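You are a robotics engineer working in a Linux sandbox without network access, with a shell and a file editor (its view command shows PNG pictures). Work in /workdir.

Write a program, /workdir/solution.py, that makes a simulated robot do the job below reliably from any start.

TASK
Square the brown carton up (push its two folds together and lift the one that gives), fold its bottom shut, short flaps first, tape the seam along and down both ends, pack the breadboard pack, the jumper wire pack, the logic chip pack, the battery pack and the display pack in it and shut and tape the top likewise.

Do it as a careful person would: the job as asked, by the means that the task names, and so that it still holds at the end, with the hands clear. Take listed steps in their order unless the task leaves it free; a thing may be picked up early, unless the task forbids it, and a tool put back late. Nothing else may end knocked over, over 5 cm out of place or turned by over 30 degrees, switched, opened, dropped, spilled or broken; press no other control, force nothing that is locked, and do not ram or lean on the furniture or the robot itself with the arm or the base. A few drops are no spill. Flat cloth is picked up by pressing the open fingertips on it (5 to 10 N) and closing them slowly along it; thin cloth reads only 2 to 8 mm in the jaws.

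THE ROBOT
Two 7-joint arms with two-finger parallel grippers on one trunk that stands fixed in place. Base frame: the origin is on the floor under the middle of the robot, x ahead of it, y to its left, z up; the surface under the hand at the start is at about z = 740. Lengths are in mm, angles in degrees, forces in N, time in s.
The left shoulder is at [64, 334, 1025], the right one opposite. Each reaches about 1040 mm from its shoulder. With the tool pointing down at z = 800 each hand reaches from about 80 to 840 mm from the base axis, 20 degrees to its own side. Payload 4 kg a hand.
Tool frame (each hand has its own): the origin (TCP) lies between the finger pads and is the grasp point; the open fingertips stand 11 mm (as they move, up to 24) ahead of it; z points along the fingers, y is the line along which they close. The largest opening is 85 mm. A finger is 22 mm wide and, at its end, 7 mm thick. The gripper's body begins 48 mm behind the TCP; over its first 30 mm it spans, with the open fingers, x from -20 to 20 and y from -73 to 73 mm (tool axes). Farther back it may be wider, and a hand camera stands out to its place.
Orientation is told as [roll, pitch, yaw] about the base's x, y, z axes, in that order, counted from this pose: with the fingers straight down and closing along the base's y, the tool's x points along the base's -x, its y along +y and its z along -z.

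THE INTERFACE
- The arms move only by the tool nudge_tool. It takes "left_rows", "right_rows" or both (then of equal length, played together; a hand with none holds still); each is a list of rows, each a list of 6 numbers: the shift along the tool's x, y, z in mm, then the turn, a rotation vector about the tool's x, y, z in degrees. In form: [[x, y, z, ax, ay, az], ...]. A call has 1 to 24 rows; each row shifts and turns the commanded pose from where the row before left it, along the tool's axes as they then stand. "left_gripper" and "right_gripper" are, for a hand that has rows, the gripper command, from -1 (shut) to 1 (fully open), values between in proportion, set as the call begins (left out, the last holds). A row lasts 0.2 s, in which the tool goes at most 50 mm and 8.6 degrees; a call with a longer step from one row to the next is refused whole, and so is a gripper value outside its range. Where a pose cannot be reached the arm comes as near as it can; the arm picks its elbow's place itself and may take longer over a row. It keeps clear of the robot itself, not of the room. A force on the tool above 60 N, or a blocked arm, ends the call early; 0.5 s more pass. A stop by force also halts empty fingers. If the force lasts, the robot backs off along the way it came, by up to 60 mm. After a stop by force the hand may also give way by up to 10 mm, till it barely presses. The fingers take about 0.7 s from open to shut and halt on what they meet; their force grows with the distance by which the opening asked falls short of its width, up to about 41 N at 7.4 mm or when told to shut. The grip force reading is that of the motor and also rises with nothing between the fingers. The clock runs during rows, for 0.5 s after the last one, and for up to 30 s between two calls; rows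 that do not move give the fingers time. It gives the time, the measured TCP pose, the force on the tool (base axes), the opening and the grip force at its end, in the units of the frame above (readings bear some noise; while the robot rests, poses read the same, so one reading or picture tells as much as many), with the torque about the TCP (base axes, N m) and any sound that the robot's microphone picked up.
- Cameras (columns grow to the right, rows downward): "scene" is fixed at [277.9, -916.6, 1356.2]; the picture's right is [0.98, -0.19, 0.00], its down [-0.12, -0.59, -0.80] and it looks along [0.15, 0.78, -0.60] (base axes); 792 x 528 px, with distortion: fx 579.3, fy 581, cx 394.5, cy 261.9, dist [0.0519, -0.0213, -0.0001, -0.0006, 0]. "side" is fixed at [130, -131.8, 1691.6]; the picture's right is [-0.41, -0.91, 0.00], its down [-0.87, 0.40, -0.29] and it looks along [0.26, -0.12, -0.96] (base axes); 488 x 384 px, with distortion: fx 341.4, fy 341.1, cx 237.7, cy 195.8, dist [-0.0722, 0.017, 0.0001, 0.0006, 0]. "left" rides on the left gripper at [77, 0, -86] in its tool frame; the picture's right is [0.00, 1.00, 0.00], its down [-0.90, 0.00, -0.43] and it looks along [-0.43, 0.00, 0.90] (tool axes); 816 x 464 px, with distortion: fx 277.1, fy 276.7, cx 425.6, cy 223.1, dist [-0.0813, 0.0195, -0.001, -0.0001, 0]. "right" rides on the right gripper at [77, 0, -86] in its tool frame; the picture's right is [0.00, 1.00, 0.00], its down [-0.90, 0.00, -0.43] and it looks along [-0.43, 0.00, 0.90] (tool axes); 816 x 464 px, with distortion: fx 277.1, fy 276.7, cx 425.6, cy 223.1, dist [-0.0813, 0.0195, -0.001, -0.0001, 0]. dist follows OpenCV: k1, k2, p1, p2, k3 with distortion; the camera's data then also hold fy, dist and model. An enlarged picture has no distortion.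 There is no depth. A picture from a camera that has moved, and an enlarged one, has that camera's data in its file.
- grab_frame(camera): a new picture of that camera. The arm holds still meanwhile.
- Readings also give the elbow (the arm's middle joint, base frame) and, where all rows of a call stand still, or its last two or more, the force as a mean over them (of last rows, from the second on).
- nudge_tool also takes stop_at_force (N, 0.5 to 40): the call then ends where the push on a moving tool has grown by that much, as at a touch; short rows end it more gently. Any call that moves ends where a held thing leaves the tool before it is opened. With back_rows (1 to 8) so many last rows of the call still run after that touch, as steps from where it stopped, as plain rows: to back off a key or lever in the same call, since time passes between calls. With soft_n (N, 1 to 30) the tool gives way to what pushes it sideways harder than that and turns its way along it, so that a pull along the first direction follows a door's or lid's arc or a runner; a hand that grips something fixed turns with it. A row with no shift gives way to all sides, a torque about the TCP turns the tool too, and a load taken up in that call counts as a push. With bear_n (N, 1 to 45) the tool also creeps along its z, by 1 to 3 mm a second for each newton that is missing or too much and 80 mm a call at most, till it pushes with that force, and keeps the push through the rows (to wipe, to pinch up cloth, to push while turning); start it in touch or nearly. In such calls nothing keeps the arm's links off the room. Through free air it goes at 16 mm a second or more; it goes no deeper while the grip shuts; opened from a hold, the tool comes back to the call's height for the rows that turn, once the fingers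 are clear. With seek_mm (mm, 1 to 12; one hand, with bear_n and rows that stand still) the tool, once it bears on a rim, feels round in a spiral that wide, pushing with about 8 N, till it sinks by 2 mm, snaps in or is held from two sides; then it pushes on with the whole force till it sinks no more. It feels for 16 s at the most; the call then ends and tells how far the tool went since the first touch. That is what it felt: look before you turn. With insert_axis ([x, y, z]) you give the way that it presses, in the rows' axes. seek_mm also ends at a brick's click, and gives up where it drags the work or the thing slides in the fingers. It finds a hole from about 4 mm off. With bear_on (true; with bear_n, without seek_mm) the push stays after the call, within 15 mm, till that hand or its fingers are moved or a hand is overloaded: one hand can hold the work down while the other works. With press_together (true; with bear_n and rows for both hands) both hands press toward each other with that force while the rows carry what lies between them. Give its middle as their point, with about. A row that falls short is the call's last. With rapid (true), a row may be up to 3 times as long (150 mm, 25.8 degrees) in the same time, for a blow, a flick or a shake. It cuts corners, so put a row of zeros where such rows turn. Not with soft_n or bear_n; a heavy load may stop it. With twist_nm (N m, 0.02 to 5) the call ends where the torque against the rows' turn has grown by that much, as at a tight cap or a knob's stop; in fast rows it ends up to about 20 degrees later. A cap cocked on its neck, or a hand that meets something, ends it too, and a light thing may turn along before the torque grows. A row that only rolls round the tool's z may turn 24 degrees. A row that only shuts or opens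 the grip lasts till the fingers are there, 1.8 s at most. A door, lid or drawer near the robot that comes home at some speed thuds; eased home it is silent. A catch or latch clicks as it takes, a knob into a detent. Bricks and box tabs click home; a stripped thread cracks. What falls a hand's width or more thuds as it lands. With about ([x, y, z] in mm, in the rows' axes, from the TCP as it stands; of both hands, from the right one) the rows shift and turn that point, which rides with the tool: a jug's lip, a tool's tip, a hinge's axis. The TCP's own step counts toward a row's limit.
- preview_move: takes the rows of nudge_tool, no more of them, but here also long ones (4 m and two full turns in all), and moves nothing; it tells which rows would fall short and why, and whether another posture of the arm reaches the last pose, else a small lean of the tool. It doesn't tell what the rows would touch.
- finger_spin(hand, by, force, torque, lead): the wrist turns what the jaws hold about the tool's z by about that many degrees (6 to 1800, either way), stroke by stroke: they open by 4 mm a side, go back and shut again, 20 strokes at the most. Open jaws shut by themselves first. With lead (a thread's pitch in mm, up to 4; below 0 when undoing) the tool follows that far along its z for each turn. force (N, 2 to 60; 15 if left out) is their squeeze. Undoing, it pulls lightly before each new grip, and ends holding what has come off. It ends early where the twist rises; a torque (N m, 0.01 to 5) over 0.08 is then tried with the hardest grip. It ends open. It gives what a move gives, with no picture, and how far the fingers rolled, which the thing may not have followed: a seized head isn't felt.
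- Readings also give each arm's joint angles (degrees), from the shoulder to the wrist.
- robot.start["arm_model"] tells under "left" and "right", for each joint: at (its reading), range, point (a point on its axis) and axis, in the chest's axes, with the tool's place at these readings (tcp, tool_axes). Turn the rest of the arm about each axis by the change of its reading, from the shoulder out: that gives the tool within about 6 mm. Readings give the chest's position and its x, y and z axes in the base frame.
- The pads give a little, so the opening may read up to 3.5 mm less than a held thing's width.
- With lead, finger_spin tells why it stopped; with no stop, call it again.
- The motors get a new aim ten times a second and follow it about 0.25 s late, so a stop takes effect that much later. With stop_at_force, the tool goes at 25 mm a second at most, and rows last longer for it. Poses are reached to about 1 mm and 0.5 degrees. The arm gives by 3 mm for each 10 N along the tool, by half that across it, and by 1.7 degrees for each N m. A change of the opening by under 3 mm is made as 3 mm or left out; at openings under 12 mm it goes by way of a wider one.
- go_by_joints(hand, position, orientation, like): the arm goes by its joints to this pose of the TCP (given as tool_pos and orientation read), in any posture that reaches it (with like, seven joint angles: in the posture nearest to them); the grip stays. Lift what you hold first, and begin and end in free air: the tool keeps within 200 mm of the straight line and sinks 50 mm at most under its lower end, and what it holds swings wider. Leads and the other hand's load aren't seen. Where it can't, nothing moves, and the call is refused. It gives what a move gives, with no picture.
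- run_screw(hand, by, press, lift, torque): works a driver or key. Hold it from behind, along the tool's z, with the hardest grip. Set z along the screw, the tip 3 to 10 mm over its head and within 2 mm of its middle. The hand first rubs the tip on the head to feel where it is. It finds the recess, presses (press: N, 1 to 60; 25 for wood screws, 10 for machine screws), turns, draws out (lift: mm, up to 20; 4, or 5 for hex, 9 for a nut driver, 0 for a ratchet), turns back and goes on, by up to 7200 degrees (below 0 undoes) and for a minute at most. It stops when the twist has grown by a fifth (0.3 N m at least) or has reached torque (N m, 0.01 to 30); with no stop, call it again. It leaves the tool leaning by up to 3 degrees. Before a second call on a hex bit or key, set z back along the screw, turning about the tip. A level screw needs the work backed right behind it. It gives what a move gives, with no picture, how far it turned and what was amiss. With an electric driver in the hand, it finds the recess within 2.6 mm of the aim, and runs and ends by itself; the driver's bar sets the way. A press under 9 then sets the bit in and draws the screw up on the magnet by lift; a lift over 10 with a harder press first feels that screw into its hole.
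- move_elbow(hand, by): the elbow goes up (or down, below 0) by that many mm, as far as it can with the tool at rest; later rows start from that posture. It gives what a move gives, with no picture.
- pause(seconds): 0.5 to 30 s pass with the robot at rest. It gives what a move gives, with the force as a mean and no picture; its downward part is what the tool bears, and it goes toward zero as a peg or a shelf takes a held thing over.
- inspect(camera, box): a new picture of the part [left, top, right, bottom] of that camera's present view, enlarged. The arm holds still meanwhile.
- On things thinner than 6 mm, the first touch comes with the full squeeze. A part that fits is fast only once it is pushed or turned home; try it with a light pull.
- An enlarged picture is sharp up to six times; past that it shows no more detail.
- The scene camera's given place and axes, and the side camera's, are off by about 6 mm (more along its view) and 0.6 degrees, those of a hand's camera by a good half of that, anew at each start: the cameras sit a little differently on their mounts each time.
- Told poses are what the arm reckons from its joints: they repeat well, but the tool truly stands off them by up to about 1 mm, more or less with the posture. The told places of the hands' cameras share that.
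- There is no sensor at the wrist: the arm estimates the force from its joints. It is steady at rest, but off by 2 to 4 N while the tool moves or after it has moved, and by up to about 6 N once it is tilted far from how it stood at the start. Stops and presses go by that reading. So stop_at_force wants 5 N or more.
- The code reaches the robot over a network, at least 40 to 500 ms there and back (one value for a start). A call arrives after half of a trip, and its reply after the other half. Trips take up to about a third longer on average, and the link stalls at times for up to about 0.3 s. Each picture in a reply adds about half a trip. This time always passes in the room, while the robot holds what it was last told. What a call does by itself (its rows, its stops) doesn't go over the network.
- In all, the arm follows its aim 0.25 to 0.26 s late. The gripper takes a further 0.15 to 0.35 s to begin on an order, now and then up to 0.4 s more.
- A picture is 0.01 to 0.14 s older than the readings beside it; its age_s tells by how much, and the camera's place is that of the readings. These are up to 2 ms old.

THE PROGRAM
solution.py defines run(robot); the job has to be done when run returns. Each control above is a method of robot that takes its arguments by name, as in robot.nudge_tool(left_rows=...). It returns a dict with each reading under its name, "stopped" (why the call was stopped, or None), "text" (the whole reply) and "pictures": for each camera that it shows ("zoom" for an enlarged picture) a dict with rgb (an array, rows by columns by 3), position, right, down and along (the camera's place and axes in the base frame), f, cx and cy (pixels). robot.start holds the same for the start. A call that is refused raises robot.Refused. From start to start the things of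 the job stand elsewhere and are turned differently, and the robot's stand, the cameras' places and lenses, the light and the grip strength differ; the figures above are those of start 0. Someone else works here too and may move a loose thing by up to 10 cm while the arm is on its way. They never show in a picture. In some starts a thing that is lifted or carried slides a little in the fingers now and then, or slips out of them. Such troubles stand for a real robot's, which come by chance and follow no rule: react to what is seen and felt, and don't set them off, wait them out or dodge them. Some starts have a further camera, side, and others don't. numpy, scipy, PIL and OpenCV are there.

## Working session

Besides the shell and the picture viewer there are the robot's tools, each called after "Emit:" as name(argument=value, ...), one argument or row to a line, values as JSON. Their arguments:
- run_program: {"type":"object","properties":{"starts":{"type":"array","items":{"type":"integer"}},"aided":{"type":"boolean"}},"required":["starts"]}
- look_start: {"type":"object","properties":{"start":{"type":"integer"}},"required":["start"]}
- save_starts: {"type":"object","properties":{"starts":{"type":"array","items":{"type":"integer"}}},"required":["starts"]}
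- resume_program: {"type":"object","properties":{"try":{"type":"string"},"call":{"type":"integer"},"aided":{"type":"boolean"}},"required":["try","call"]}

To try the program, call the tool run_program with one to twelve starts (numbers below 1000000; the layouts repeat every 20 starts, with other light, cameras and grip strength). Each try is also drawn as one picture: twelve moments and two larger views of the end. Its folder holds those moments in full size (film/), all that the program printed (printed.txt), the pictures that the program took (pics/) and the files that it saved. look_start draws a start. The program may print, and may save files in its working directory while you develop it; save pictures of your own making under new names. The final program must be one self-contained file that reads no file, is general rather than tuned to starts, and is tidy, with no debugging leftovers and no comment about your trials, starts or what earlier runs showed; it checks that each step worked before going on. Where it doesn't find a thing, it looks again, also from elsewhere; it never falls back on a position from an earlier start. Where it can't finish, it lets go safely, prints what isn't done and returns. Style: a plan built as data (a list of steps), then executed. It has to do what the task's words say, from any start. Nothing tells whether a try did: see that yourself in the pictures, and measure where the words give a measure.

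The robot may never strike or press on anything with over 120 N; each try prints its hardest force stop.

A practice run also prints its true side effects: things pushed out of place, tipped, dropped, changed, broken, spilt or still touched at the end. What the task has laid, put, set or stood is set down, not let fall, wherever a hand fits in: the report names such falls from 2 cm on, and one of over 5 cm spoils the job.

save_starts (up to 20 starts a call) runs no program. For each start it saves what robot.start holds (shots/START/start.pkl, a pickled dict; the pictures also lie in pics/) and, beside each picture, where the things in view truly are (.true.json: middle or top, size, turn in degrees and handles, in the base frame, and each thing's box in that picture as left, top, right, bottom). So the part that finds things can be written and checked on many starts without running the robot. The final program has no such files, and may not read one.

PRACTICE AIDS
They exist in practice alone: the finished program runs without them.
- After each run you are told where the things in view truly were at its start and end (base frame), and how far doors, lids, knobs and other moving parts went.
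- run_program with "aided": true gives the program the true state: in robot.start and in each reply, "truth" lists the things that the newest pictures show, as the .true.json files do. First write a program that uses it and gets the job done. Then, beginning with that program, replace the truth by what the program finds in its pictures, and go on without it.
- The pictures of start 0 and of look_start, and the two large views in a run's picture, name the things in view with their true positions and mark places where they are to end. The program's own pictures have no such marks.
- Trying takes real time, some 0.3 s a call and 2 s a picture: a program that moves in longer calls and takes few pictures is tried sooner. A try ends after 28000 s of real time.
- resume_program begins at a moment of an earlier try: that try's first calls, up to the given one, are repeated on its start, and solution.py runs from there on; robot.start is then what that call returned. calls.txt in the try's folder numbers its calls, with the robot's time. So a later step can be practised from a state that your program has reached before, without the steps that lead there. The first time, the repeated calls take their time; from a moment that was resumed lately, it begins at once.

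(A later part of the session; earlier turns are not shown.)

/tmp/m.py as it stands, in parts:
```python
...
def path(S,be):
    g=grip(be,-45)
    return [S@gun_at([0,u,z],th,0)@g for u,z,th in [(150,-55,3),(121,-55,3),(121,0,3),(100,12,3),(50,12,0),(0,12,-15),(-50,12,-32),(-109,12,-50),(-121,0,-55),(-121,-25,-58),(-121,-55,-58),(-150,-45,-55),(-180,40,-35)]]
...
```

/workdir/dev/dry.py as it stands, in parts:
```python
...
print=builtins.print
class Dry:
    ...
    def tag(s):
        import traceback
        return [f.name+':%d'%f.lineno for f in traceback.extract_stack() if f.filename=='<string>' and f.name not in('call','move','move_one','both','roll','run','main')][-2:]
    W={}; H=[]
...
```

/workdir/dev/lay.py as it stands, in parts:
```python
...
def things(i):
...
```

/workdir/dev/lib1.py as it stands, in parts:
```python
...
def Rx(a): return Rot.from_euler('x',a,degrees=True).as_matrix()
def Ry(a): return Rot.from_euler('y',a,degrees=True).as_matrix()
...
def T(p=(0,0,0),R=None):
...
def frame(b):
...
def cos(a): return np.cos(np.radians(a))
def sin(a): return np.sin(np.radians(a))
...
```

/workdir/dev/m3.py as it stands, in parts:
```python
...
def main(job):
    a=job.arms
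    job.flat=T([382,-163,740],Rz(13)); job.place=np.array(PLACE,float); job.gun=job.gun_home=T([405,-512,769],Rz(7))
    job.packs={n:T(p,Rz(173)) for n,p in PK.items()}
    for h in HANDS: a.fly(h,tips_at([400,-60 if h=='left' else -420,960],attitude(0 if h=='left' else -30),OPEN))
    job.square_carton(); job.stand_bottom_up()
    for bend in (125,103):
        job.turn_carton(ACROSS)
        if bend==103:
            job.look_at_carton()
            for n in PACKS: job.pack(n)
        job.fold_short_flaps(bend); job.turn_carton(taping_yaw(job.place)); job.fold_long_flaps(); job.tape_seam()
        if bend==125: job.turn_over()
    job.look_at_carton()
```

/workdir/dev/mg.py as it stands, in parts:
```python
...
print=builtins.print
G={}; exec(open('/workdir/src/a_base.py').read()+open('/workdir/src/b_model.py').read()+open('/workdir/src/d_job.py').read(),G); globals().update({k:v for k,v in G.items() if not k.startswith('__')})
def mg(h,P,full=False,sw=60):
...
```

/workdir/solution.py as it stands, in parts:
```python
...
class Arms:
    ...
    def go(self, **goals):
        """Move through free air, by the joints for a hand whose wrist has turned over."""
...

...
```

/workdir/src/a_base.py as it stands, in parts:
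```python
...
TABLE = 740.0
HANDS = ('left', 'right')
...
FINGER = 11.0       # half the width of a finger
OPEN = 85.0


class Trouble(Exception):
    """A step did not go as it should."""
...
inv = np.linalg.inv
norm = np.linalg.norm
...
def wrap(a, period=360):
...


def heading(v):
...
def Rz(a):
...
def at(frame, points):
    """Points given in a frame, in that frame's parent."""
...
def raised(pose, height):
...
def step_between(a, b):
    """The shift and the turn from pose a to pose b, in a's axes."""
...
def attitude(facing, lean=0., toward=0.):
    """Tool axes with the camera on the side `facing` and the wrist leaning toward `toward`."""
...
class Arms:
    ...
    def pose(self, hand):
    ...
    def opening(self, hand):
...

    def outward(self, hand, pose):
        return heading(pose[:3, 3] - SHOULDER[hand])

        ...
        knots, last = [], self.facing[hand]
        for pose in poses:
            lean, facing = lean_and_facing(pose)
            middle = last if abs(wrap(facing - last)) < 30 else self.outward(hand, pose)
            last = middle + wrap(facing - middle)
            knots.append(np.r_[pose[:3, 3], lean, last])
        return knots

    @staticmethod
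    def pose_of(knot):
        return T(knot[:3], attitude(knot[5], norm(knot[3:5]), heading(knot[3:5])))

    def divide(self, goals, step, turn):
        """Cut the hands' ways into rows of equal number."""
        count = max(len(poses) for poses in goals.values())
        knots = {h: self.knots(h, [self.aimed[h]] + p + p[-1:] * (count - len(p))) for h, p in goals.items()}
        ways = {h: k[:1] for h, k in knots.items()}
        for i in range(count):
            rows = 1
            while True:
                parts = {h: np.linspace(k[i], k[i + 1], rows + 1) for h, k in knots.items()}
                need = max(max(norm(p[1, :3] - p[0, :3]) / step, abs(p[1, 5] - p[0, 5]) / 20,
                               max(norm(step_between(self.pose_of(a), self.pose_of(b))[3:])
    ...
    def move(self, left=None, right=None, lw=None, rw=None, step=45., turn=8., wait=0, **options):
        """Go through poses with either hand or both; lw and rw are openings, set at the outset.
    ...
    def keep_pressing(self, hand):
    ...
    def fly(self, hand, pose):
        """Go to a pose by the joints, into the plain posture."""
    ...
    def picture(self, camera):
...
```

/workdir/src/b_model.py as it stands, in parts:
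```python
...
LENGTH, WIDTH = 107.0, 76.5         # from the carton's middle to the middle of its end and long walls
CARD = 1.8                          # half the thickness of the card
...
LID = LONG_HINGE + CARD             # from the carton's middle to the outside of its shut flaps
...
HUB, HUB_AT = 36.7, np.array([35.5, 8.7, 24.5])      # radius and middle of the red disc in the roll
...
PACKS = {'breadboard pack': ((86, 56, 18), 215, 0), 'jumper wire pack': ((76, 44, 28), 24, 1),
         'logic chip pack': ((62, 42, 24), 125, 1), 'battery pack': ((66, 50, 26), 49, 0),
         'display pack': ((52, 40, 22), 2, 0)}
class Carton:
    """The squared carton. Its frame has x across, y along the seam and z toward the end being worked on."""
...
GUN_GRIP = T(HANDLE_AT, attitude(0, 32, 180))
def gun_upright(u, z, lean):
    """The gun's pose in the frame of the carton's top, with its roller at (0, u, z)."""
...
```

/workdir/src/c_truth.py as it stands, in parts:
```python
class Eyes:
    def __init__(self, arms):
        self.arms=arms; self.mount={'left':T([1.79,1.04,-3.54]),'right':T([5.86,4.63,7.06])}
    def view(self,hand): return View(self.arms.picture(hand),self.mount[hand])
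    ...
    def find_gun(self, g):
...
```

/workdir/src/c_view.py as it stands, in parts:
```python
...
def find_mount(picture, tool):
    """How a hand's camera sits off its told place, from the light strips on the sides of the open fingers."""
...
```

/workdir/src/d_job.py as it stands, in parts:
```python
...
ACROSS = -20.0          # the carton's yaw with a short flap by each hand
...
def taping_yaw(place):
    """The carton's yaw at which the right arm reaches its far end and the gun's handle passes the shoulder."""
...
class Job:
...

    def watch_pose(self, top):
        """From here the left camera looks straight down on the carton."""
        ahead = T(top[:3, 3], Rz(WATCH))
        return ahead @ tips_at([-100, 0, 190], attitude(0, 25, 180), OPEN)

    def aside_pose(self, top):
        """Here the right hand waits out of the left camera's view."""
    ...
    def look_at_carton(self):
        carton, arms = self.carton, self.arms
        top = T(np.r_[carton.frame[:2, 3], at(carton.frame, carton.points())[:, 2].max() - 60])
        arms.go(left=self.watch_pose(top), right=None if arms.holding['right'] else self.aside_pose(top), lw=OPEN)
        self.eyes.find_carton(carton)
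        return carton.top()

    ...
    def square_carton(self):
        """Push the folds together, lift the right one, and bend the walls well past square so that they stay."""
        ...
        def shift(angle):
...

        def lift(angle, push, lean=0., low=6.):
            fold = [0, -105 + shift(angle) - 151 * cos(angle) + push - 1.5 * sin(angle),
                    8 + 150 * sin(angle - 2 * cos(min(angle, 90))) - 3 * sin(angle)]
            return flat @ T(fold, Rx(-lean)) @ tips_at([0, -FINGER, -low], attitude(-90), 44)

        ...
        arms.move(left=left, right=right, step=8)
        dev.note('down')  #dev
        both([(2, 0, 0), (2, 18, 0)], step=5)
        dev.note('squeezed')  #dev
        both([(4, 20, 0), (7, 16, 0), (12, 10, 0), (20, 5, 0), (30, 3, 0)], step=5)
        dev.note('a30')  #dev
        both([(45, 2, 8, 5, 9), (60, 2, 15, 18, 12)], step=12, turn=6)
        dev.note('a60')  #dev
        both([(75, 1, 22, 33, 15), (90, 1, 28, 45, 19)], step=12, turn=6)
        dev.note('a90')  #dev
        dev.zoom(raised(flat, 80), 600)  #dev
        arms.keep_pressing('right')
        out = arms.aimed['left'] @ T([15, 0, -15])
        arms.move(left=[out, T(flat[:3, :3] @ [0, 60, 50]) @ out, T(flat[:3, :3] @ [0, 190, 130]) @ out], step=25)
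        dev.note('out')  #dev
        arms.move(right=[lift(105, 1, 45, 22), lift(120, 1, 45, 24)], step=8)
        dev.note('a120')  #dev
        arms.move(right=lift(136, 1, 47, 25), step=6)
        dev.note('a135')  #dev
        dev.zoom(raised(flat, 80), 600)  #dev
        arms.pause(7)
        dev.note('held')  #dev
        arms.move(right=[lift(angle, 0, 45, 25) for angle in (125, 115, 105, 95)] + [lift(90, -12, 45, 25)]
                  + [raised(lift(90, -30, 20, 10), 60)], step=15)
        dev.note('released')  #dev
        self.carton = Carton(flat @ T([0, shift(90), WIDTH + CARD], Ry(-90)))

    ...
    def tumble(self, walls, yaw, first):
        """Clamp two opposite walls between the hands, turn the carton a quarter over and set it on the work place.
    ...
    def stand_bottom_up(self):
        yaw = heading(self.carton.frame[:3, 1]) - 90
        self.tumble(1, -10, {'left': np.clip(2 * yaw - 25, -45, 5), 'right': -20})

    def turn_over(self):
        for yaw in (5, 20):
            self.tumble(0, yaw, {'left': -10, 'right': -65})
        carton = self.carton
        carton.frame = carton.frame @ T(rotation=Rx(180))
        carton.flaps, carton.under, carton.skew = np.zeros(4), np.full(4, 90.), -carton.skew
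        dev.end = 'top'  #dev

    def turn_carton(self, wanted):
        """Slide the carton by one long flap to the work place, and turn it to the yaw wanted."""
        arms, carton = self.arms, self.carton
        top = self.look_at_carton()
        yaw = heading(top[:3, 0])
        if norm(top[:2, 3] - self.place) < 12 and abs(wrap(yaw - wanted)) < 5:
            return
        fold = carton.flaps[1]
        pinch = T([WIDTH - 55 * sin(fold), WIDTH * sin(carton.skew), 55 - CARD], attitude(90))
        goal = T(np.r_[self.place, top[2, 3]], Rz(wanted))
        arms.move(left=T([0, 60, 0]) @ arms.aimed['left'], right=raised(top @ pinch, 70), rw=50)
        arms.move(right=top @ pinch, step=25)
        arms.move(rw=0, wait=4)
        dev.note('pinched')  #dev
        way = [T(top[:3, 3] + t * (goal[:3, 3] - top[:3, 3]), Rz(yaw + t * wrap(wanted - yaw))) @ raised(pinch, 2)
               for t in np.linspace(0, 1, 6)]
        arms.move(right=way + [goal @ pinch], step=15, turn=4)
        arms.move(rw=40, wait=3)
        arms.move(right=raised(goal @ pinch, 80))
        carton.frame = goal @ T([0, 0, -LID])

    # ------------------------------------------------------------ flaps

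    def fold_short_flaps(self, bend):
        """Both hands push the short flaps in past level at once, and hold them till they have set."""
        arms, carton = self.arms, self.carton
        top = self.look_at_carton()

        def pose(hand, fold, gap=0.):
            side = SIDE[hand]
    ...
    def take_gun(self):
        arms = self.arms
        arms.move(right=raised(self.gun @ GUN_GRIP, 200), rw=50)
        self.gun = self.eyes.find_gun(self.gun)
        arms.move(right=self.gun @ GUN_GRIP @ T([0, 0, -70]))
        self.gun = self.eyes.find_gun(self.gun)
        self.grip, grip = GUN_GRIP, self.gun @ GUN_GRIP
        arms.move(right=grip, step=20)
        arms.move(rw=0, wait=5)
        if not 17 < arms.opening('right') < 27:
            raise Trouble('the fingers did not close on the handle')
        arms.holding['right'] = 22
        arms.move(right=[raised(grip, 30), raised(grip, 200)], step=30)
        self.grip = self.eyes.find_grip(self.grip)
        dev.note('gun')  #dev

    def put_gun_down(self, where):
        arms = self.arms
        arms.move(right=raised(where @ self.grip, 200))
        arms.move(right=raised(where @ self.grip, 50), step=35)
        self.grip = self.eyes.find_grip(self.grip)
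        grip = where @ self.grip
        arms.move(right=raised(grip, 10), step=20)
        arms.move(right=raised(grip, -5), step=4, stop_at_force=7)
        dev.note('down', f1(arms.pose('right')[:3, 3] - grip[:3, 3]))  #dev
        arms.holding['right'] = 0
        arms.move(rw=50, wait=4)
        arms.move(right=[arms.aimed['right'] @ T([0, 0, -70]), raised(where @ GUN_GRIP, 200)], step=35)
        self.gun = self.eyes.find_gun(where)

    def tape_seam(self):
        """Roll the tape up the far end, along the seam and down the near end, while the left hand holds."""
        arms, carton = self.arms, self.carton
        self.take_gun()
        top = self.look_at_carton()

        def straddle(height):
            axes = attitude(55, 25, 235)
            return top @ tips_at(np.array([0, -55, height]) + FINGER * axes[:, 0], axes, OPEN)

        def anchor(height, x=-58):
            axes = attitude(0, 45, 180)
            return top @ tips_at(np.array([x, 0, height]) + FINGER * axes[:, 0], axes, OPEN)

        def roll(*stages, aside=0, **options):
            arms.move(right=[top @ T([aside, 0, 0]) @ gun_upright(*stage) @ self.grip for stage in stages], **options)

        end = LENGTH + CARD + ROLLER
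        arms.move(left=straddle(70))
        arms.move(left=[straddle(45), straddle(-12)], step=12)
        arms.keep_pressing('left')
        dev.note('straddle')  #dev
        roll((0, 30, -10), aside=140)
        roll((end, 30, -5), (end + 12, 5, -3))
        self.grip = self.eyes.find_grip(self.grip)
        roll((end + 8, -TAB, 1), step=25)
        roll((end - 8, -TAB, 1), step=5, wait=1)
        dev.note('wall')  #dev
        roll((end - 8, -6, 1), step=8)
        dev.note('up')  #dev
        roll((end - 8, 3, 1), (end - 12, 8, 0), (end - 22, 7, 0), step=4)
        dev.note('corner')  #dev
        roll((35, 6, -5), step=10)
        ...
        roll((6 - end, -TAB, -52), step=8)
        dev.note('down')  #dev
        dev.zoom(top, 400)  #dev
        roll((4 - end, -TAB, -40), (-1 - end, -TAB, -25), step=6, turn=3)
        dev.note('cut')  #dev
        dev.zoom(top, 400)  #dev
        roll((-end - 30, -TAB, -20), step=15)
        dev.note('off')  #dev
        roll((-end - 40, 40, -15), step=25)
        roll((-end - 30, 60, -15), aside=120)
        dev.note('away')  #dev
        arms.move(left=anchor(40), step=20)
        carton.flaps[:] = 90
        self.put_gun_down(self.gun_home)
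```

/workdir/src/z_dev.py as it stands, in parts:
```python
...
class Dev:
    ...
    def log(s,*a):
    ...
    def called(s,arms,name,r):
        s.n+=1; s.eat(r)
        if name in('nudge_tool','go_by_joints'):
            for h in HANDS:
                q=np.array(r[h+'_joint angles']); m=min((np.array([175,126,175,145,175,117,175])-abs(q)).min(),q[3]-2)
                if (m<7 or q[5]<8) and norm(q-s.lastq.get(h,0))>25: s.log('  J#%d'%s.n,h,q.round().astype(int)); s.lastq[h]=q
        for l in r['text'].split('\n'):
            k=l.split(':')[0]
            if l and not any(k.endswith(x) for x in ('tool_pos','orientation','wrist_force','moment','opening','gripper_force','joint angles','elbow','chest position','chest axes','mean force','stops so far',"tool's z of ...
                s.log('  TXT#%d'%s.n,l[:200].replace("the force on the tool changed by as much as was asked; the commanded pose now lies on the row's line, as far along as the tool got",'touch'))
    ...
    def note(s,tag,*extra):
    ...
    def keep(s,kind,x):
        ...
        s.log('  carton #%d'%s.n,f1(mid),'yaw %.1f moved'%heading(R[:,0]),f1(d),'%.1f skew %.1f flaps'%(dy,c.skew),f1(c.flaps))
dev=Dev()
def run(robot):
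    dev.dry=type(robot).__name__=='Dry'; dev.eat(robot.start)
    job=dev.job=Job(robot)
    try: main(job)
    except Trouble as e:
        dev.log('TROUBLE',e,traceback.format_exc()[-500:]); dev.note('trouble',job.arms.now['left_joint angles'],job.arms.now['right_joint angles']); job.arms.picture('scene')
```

```bash
cd /workdir && python3 - <<'E'
p='src/d_job.py'; s=open(p).read()
s=s.replace("""        def lift(angle, push, lean=0., low=6.):
            fold = [0, -105 + shift(angle) - 151 * cos(angle) + push - 1.5 * sin(angle),
                    8 + 150 * sin(angle - 2 * cos(min(angle, 90))) - 3 * sin(angle)]""","""        def lift(angle, push, lean=0., low=6., press=0.):
            fold = [0, -105 + shift(angle) - (151 - press) * cos(angle) + push - 1.5 * sin(angle),
                    8 + (150 - press) * sin(angle - 2 * cos(min(angle, 90))) - 3 * sin(angle)]""")
s=s.replace("(90, 1, 28, 45, 19)]","(90, 1, 28, 45, 17, 6)]")
s=s.replace("""[lift(105, 1, 45, 22), lift(120, 1, 45, 24)], step=8)""","""[lift(105, 1, 45, 19, 7), lift(120, 1, 45, 20, 8), lift(130, 1, 45, 20, 8)], step=8)""")
s=s.replace("""        arms.move(right=lift(136, 1, 47, 25), step=6)
""","""        arms.move(right=raised(lift(138, 1, 45, 20, 8), -14), step=4, stop_at_force=8)
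""")
s=s.replace("[lift(angle, 0, 45, 25) for angle in (125, 115, 105, 95)] + [lift(90, -12, 45, 25)]","[lift(angle, 0, 45, 20, 6) for angle in (125, 115, 105, 95)] + [lift(90, -15, 45, 20)]")
s=s.replace("self.tumble(1, -10, {","self.tumble(1, ACROSS, {")
s=s.replace("""        arms.move(right=raised(self.gun @ GUN_GRIP, 200), rw=50)
        self.gun = self.eyes.find_gun(self.gun)
        arms.move(right=self.gun @ GUN_GRIP @ T([0, 0, -70]))""","""        arms.move(right=raised(self.gun @ GUN_GRIP, 200) @ T([0, 0, 40]), rw=50)
        self.gun = self.eyes.find_gun(self.gun)
        arms.go(right=raised(self.gun @ GUN_GRIP, 60))""")
s=s.replace("""        arms.move(right=[raised(grip, 30), raised(grip, 200)], step=30)
""","""        arms.move(right=[raised(grip, 30), raised(grip, 200)], step=30)
        arms.go(right=T([40, 0, 0]) @ arms.aimed['right'])
""")
s=s.replace("""        def roll(*stages, aside=0, **options):
            arms.move(right=[top @ T([aside, 0, 0]) @ gun_upright(*stage) @ self.grip for stage in stages], **options)
""","""        def roll(*stages, **options):
            arms.move(right=[top @ gun_upright(*stage) @ self.grip for stage in stages], **options)

        def beside(u):
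            return top @ T([150, 0, 60], Ry(-35)) @ gun_upright(u, 0, -25) @ self.grip
""")
s=s.replace("""        arms.move(left=straddle(70))
        arms.move(left=[straddle(45), straddle(-12)], step=12)
        arms.keep_pressing('left')
        dev.note('straddle')  #dev
        roll((0, 30, -10), aside=140)
        roll((end, 30, -5), (end + 12, 5, -3))
""","""        arms.move(left=straddle(70))
        arms.move(left=[straddle(45), straddle(-12)], step=12)
        arms.keep_pressing('left')
        dev.note('straddle')  #dev
        arms.move(right=beside(110))
        roll((end + 10, 30, -5), (end + 12, 5, -3))
""")
s=s.replace("""        roll((-end - 40, 40, -15), step=25)
        roll((-end - 30, 60, -15), aside=120)
        dev.note('away')  #dev
        arms.move(left=anchor(40), step=20)
""","""        roll((-end - 35, 30, -30), step=25)
        arms.move(left=[anchor(10), anchor(90, -110)], step=30)
        arms.move(right=beside(-end))
        dev.note('away')  #dev
""")
s+='''

def plan():
    """The steps of the job: what each does, the method that does it and that method's arguments."""
    def shut(end, bend):
        return [('turn the carton for the short %s flaps' % end, Job.turn_carton, ACROSS),
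                ('fold the short %s flaps' % end, Job.fold_short_flaps, bend),
                ('turn the carton for the long %s flaps' % end, Job.turn_carton),
                ('fold the long %s flaps' % end, Job.fold_long_flaps),
                ('take the tape gun', Job.take_gun),
                ('tape the %s' % end, Job.tape_seam),
                ('put the tape gun back', Job.put_gun_back)]

    return [('square the carton up', Job.square_carton),
            ('stand it bottom up', Job.stand_bottom_up),
            *shut('bottom', 125),
            ('turn the carton on its end', Job.turn_over, 5),
            ('turn the carton on its bottom', Job.turn_over, 20),
            ('turn the carton for packing', Job.turn_carton, ACROSS),
            *[('pack the %s' % name, Job.pack, name) for name in PACKS],
            *shut('top', 103)]
'''
s=s.replace("""    def turn_over(self):
        for yaw in (5, 20):
            self.tumble(0, yaw, {'left': -10, 'right': -65})
        carton = self.carton
        carton.frame = carton.frame @ T(rotation=Rx(180))
        carton.flaps, carton.under, carton.skew = np.zeros(4), np.full(4, 90.), -carton.skew
        dev.end = 'top'  #dev

    def turn_carton(self, wanted):
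        \"\"\"Slide the carton by one long flap to the work place, and turn it to the yaw wanted.\"\"\"
        arms, carton = self.arms, self.carton
""","""    def turn_over(self, yaw):
        self.tumble(0, yaw, {'left': -10, 'right': -65})
        carton = self.carton
        if carton.frame[2, 2] < -0.9:
            carton.frame = carton.frame @ T(rotation=Rx(180))
            carton.flaps, carton.under, carton.skew = np.zeros(4), np.full(4, 90.), -carton.skew
            dev.end = 'top'  #dev

    def turn_carton(self, wanted=None):
        \"\"\"Slide the carton by one long flap to the work place, and turn it to the yaw wanted, or for taping.\"\"\"
        arms, carton, wanted = self.arms, self.carton, wanted or taping_yaw(self.place)
""")
s=s.replace("        self.take_gun()\n        top = self.look_at_carton()","        top = self.look_at_carton()")
s=s.replace("        carton.flaps[:] = 90\n        self.put_gun_down(self.gun_home)\n","        carton.flaps[:] = 90\n")
s=s.replace("    def tape_seam(self):","    def put_gun_back(self):\n        self.put_gun_down(self.gun_home)\n\n    def tape_seam(self):")
open(p,'w').write(s)
p='src/z_dev.py'; s=open(p).read()
s=s.replace("                q=np.array(r[h+'_joint angles']);","                q=np.array(r[h+'_joint angles']); print(s.n,h[0],*q.round().astype(int),file=open('joints.txt','a'));")
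s=s.replace("dev=Dev()\n",'''    def save(s,k):
        j=s.job; d={a:b for a,b in j.__dict__.items() if a not in('arms','eyes','carton')}
        st=dict(job=d,carton=j.carton and j.carton.__dict__,holding=j.arms.holding,end=s.end,n=s.n,k=k,eyes={a:b for a,b in j.eyes.__dict__.items() if a!='arms'})
        pickle.dump(st,open('state_%d.pkl'%k,'wb'))
    def load(s,blob):
        import base64,zlib; st=pickle.loads(zlib.decompress(base64.b64decode(blob))); j=s.job; j.__dict__.update(st['job']); j.arms.holding=st['holding']; s.end=st['end']; s.n=st['n']; j.eyes.__dict__.update(st['eyes'])
        if st['carton']: j.carton=Carton(None); j.carton.__dict__.update(st['carton'])
        return st['k']
    def steps(s,first=0,last=99):
        for k,(what,fn,*args) in list(enumerate(plan()))[first:last+1]:
            s.save(k); s.log('== %d %s (after call %d, t%.0f)'%(k,what,s.n,s.job.arms.now['t'])); fn(s.job,*args)
dev=Dev()
''')
s=s.replace("traceback.format_exc()[-500:]","[f.name+':%d'%f.lineno for f in traceback.extract_tb(e.__traceback__)][3:]")
open(p,'w').write(s)
p='dev/m3.py'; s=open(p).read()
s=s[:s.index("    job.square_carton()")]+"    dev.steps()\n    job.look_at_carton()\n"
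open(p,'w').write(s)
p='dev/dry.py'; s=open(p).read()
s=s.replace("'run','main')","'run','main','steps','go')")
open(p,'w').write(s)
E
cat > res <<'E'
#!/usr/bin/env python3
"""res try k [last] [eyes]: build a solution that resumes at step k of that try"""
import sys,glob,pickle,base64,zlib,os
d=sorted(glob.glob('/workdir/runs/%s*'%sys.argv[1]))[0]; k=int(sys.argv[2]); raw=open('%s/state_%d.pkl'%(d,k),'rb').read()
last=sys.argv[3] if len(sys.argv)>3 else '99'
extra=open('/workdir/dev/extra.py').read() if os.path.exists('/workdir/dev/extra.py') else ''
open('/workdir/dev/m_res.py','w').write("def before(job): pass\ndef after(job): pass\n"+extra+"\ndef main(job):\n    k=dev.load(%r); before(job); dev.steps(k,%s); after(job)\n"%(base64.b64encode(zlib.compress(raw)).decode(),last))
os.system('/workdir/build dev/m_res.py '+' '.join(sys.argv[4:]))
print(os.path.basename(d),'call',pickle.loads(raw)['n'])
E
chmod +x res; sed -i '1s|.*|#!/usr/bin/env python3|' res; python3 -c "import numpy" && ./build dev/m3.py && ./py dev/dry2.py 17 | head -60
```

```text
t 566.0692261372614 calls 278
   left -1 ['turn_over:723', 'tumble:702'] 116 [  49.   47.   21.  130. -129.   66.  176.]
   right 1 ['put_gun_back:912', 'put_gun_down:908'] 99 [-121.   66.  -80.  144.   99.   28.  -24.]
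   gap -39 ['pack:873'] 157 [ 392. -229. 1037.]
   gap -5 ['turn_carton:733', 'look_at_carton:617'] 201 [ 398. -196. 1045.]
   right 1 ['put_gun_back:912', 'put_gun_down:908'] 275 [-122.   77.  -90.  144.   95.   43.  -21.]
```

```bash
cd /workdir && python3 - <<'E'
p='src/d_job.py'; s=open(p).read()
s=s.replace("""        arms.go(left=self.watch_pose(top), right=None if arms.holding['right'] else self.aside_pose(top), lw=OPEN)
""","""        if not arms.holding['right'] and not arms.is_near('right', self.aside_pose(top)):
            arms.go(right=self.aside_pose(top))
        if not arms.is_near('left', self.watch_pose(top)) or arms.opening('left') < OPEN - 5:
            arms.go(left=self.watch_pose(top), lw=OPEN)
""")
a=s.index("        top = self.look_at_carton()\n        yaw = heading(top[:3, 0])"); b=s.index("    # ------------------------------------------------------------ flaps")
s=s[:a]+'''        for attempt in range(4):
            top = self.look_at_carton()
            yaw = heading(top[:3, 0])
            if norm(top[:2, 3] - self.place) < 15 and abs(wrap(yaw - wanted)) < 5:
                return
            if attempt == 3:
                raise Trouble('the carton does not stay at the work place')
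            pinch = T([WIDTH - 55 * sin(carton.flaps[1]), WIDTH * sin(carton.skew), 55 - CARD], attitude(90))
            goal = T(np.r_[self.place, top[2, 3]], Rz(wanted))
            arms.move(left=T([0, 60, 0]) @ arms.aimed['left'], right=raised(top @ pinch, 70), rw=50)
            arms.move(right=top @ pinch, step=25)
            arms.move(rw=0, wait=4)
            dev.note('pinched')  #dev
            way = [T(top[:3, 3] + t * (goal[:3, 3] - top[:3, 3]), Rz(yaw + t * wrap(wanted - yaw))) @ raised(pinch, 2)
                   for t in np.linspace(0, 1, 6)]
            arms.move(right=way + [goal @ pinch], step=15, turn=5)
            arms.move(rw=40, wait=3)
            arms.move(right=raised(goal @ pinch, 80))
            carton.frame = goal @ T([0, 0, -LID])

'''+s[b:]
s=s.replace("[arms.aimed['right'] @ T([0, 0, -70]), raised(where @ GUN_GRIP, 200)]","[raised(arms.aimed['right'], 60), raised(where @ GUN_GRIP, 200) @ T([0, 0, 40])]")
open(p,'w').write(s)
p='src/a_base.py'; s=open(p).read()
s=s.replace("    def outward(self, hand, pose):","""    def is_near(self, hand, pose):
        step = step_between(self.aimed[hand], pose)
        return norm(step[:3]) < 20 and norm(step[3:]) < 5

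    def outward(self, hand, pose):""")
open(p,'w').write(s)
E
./build dev/m3.py && ./py dev/dry2.py 17 | head -60
```

```text
t 584.2692261372613 calls 291
   left -1 ['turn_over:730', 'tumble:709'] 122 [  49.   47.   21.  130. -129.   66.  176.]
   right 2 ['put_gun_back:921', 'put_gun_down:912'] 100 [-112.   87.  -86.  143.  110.   51.  -31.]
   right 2 ['put_gun_back:921', 'put_gun_down:912'] 284 [-112.   94.  -93.  143.  107.   61.  -27.]
```

Emit:
run_program(
  starts=[17],
  aided=true,
)

```text
start 17: the program ran to its end; ended at 25 s after 5 calls; force stops 1, the hardest at 60 N; side effects: none; picture: runs/043_start17/film.png
truly, at the start (base frame, mm): brown carton middle [382.0, -163.0, 742.0], turned -77.0 degrees; breadboard pack middle [479.0, 35.0, 753.0], turned 83.0 degrees; brown carton inside top [344.0, -172.0, 818.0], turned -77.0 degrees; jumper wire pack middle [499.0, 118.0, 758.0], turned 83.0 degrees; logic chip pack middle [365.0, 47.0, 756.0], turned 83.0 degrees; battery pack middle [397.0, 128.0, 757.0], turned 83.0 degrees; display pack middle [306.0, 138.0, 755.0], turned 83.0 degrees; brown carton back wall middle [417.0, -309.0, 751.0], turned to 178.0 degrees (shut 90.0, open 0.0); brown carton back top flap middle [498.0, -289.0, 751.0], turned to 0.0 degrees (shut 90.0, open 0.0); brown carton back bottom flap middle [335.0, -328.0, 751.0], turned to 0.0 degrees (shut 90.0, open 0.0); red tape gun middle [405.0, -512.0, 769.0], turned 7.0 degrees; brown carton front top flap middle [464.0, -144.0, 742.0], turned to 0.0 degrees (shut 90.0, open 0.0); black goods tray middle [405.0, 84.0, 746.0], turned 83.0 degrees; brown carton left wall middle [375.0, -134.0, 748.0], turned to 2.0 degrees (shut 90.0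, open 0.0); brown carton left top flap middle [453.0, -115.0, 748.0], turned to 0.0 degrees (shut 90.0, open 0.0); brown carton front bottom flap middle [301.0, -182.0, 742.0], turned to 0.0 degrees (shut 90.0, open 0.0)
truly, at the end (base frame, mm): brown carton middle [382.0, -163.0, 742.0], turned -77.0 degrees; breadboard pack middle [479.0, 35.0, 753.0], turned 83.0 degrees; brown carton inside top [344.0, -172.0, 818.0], turned -77.0 degrees; jumper wire pack middle [499.0, 118.0, 758.0], turned 83.0 degrees; logic chip pack middle [365.0, 47.0, 756.0], turned 83.0 degrees; battery pack middle [397.0, 128.0, 757.0], turned 83.0 degrees; display pack middle [306.0, 138.0, 755.0], turned 83.0 degrees; red tape gun middle [403.0, -518.0, 769.0], turned 3.0 degrees; brown carton left wall middle [375.0, -134.0, 748.0], turned to 2.0 degrees (shut 90.0, open 0.0); brown carton right wall middle [424.0, -338.0, 744.0], turned to 2.0 degrees (shut 90.0, open 0.0); brown carton left top flap middle [453.0, -115.0, 748.0], turned to 0.0 degrees (shut 90.0, open 0.0); brown carton left bottom flap middle [297.0, -152.0, 748.0], turned to 0.0 degrees (shut 90.0, open 0.0); brown carton back wall middle [417.0, -309.0, 751.0], turned to 178.0 degrees (shut 90.0, open 0.0); brown carton right bottom flap middle [346.0, -357.0, 744.0], turned to -0.0 degrees (shut 90.0, open 0.0); brown carton right top flap middle [502.0, -320.0, 744.0], turned to -0.0 degrees (shut 90.0, open 0.0); black goods tray middle [405.0, 84.0, 746.0], turned 83.0 degrees
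truly, parts that move: brown carton back wall turns from 90 (shut) to 0 (open) degrees: 178 at the start, 178 to 178 on the way, 178 at the end; brown carton back top flap turns from 90 (shut) to 0 (open) degrees: 0 at the start, 0 to 0 on the way, 0 at the end; brown carton back bottom flap turns from 90 (shut) to 0 (open) degrees: 0 at the start, 0 to 0 on the way, 0 at the end; brown carton front top flap turns from 90 (shut) to 0 (open) degrees: 0 at the start, 0 to 0 on the way, 0 at the end; brown carton left wall turns from 90 (shut) to 0 (open) degrees: 2 at the start, 2 to 2 on the way, 2 at the end; brown carton left top flap turns from 90 (shut) to 0 (open) degrees: 0 at the start, 0 to 0 on the way, 0 at the end; brown carton front bottom flap turns from 90 (shut) to 0 (open) degrees: 0 at the start, 0 to 0 on the way, 0 at the end; brown carton left bottom flap turns from 90 (shut) to 0 (open) degrees: 0 at the start, 0 to 0 on the way, 0 at the end
```

```bash
cd /workdir; d=$(ls -d runs/* | tail -1); sed -n '1,/== 2/p' $d/log.txt | cut -c1-150 | grep -v -E '^(down|sque|a30|a60)'; echo ...; sed -n '/== 6/,$p' $d/log.txt | cut -c1-170 | head -120
```

```text
== 0 square the carton up (after call 2, t19)
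  TXT#4 stopped in row 3 (right hand): the force on the tool passed its limit at 60 N (the readings are from after the stop); the commanded pose is no
TROUBLE the arm was stopped: stopped in row 3 (right hand): the force on the tool passed its limit at 60 N (the readings are from after the stop); the
trouble #4 t24 |l d(0.0,0.0,0.0) F(1,0,-4) w44 |r d(0.0,0.0,0.0) F(2,-1,-1) w44 | C(382,-163,742)y-77 t0 lw=2 [66.2, 40.7, 22.1, 99.5, -20.1, 44.0, -1
...
```

```bash
cd /workdir
python3 - <<'E'
p='src/d_job.py'; s=open(p).read()
s=s.replace("    def watch_pose(self, top):",'''    @staticmethod
    def camera_over(place, height, lean=15.):
        """The pose that has a hand's camera this high over a place of the table, looking nearly straight down."""
        axes = attitude(0, lean, 180)
        return T(np.r_[place[:2], TABLE + height] - axes @ CAMERA_AT, axes)

    def watch_pose(self, top):''')
open(p,'w').write(s)
p='src/a_base.py'; s=open(p).read()
s=s.replace("OPEN = 85.0\n","OPEN = 85.0\nCAMERA_AT = np.array([77., 0., -86.])\n")
open(p,'w').write(s)
p='src/c_truth.py'; s=open(p).read()
s=s.replace("self.mount={'left':T([1.79,1.04,-3.54]),'right':T([5.86,4.63,7.06])}","self.mount={h:np.eye(4) if dev.dry or 'left' not in arms.now.get('pictures',{}) or arms.now['t']>1 else find_mount(arms.now['pictures'][h],arms.pose(h))[0] for h in HANDS}")
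open(p,'w').write(s)
E
cat > dev/m4.py <<'E'
def main(job):
    a=job.arms
    a.fly('right',job.camera_over([430,-540],420)); a.fly('left',job.camera_over([400,60],420))
    for h in HANDS: a.picture(h); dev.keep('survey',h)
    a.move(left=job.camera_over([480,-200],420),right=job.camera_over([540,-600],420))
    for h in HANDS: a.picture(h); dev.keep('survey',h)
    a.picture('scene'); Tr=dev.truth; t=Tr['brown carton']; job.flat=T([*t['centre'][:2],740],Rz(t['yaw']+90))
    job.packs={n:T(Tr[n]['centre'],Rz(Tr[n]['yaw']+90)) for n in PACKS}
    g=Tr['red tape gun']; job.gun=job.gun_home=T(g['centre'],Rz(g['yaw']))
    mid=at(job.flat,[0,-75,0]); a.move(left=job.camera_over(mid+[-20,0,0],270)); a.picture('left'); dev.keep('flat',job.flat)
    key=tuple(int(v) for v in t['centre'][:2]); dev.log(key,t['yaw'],g['centre'],g['yaw'])
    full={k:v for k,v in FULL.items() if norm(np.array(k)-key)<4}
    if not full:
        a.move(left=job.camera_over(np.mean([p[:3,3] for p in job.packs.values()],0),230)); a.picture('left'); dev.keep('packs',0); return
    job.place=np.array(list(full.values())[0],float); dev.zooms=key[0]<390
    gap=-256-(at(inv(job.flat),at(job.gun,HUB_AT))[1]+54); dev.log('gap',gap)
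    if gap<48: job.take_gun(); job.put_gun_down(T([10,gap-50,0])@job.gun)
    job.gun_home=job.gun
    dev.steps()
    job.look_at_carton()
E
./py - <<'E'
from lay import things
for i in (2,9,13,17,1,3): print(i,things(i)['brown carton']['centre'])
E
```

```text
2 [473.0, -131.0, 742.0]
9 [478.0, -253.0, 742.0]
13 [475.0, -192.0, 742.0]
17 [382.0, -163.0, 742.0]
1 [486.0, -227.0, 742.0]
3 [407.0, -173.0, 742.0]
```

```bash
cd /workdir && echo "FULL={(382,-163):(390,-245),(475,-192):(440,-245),(473,-131):(430,-235)}" >> dev/m4.py && ./build dev/m4.py && python3 -c "import ast;ast.parse(open('solution.py').read())"
```

```text
(no output)
```

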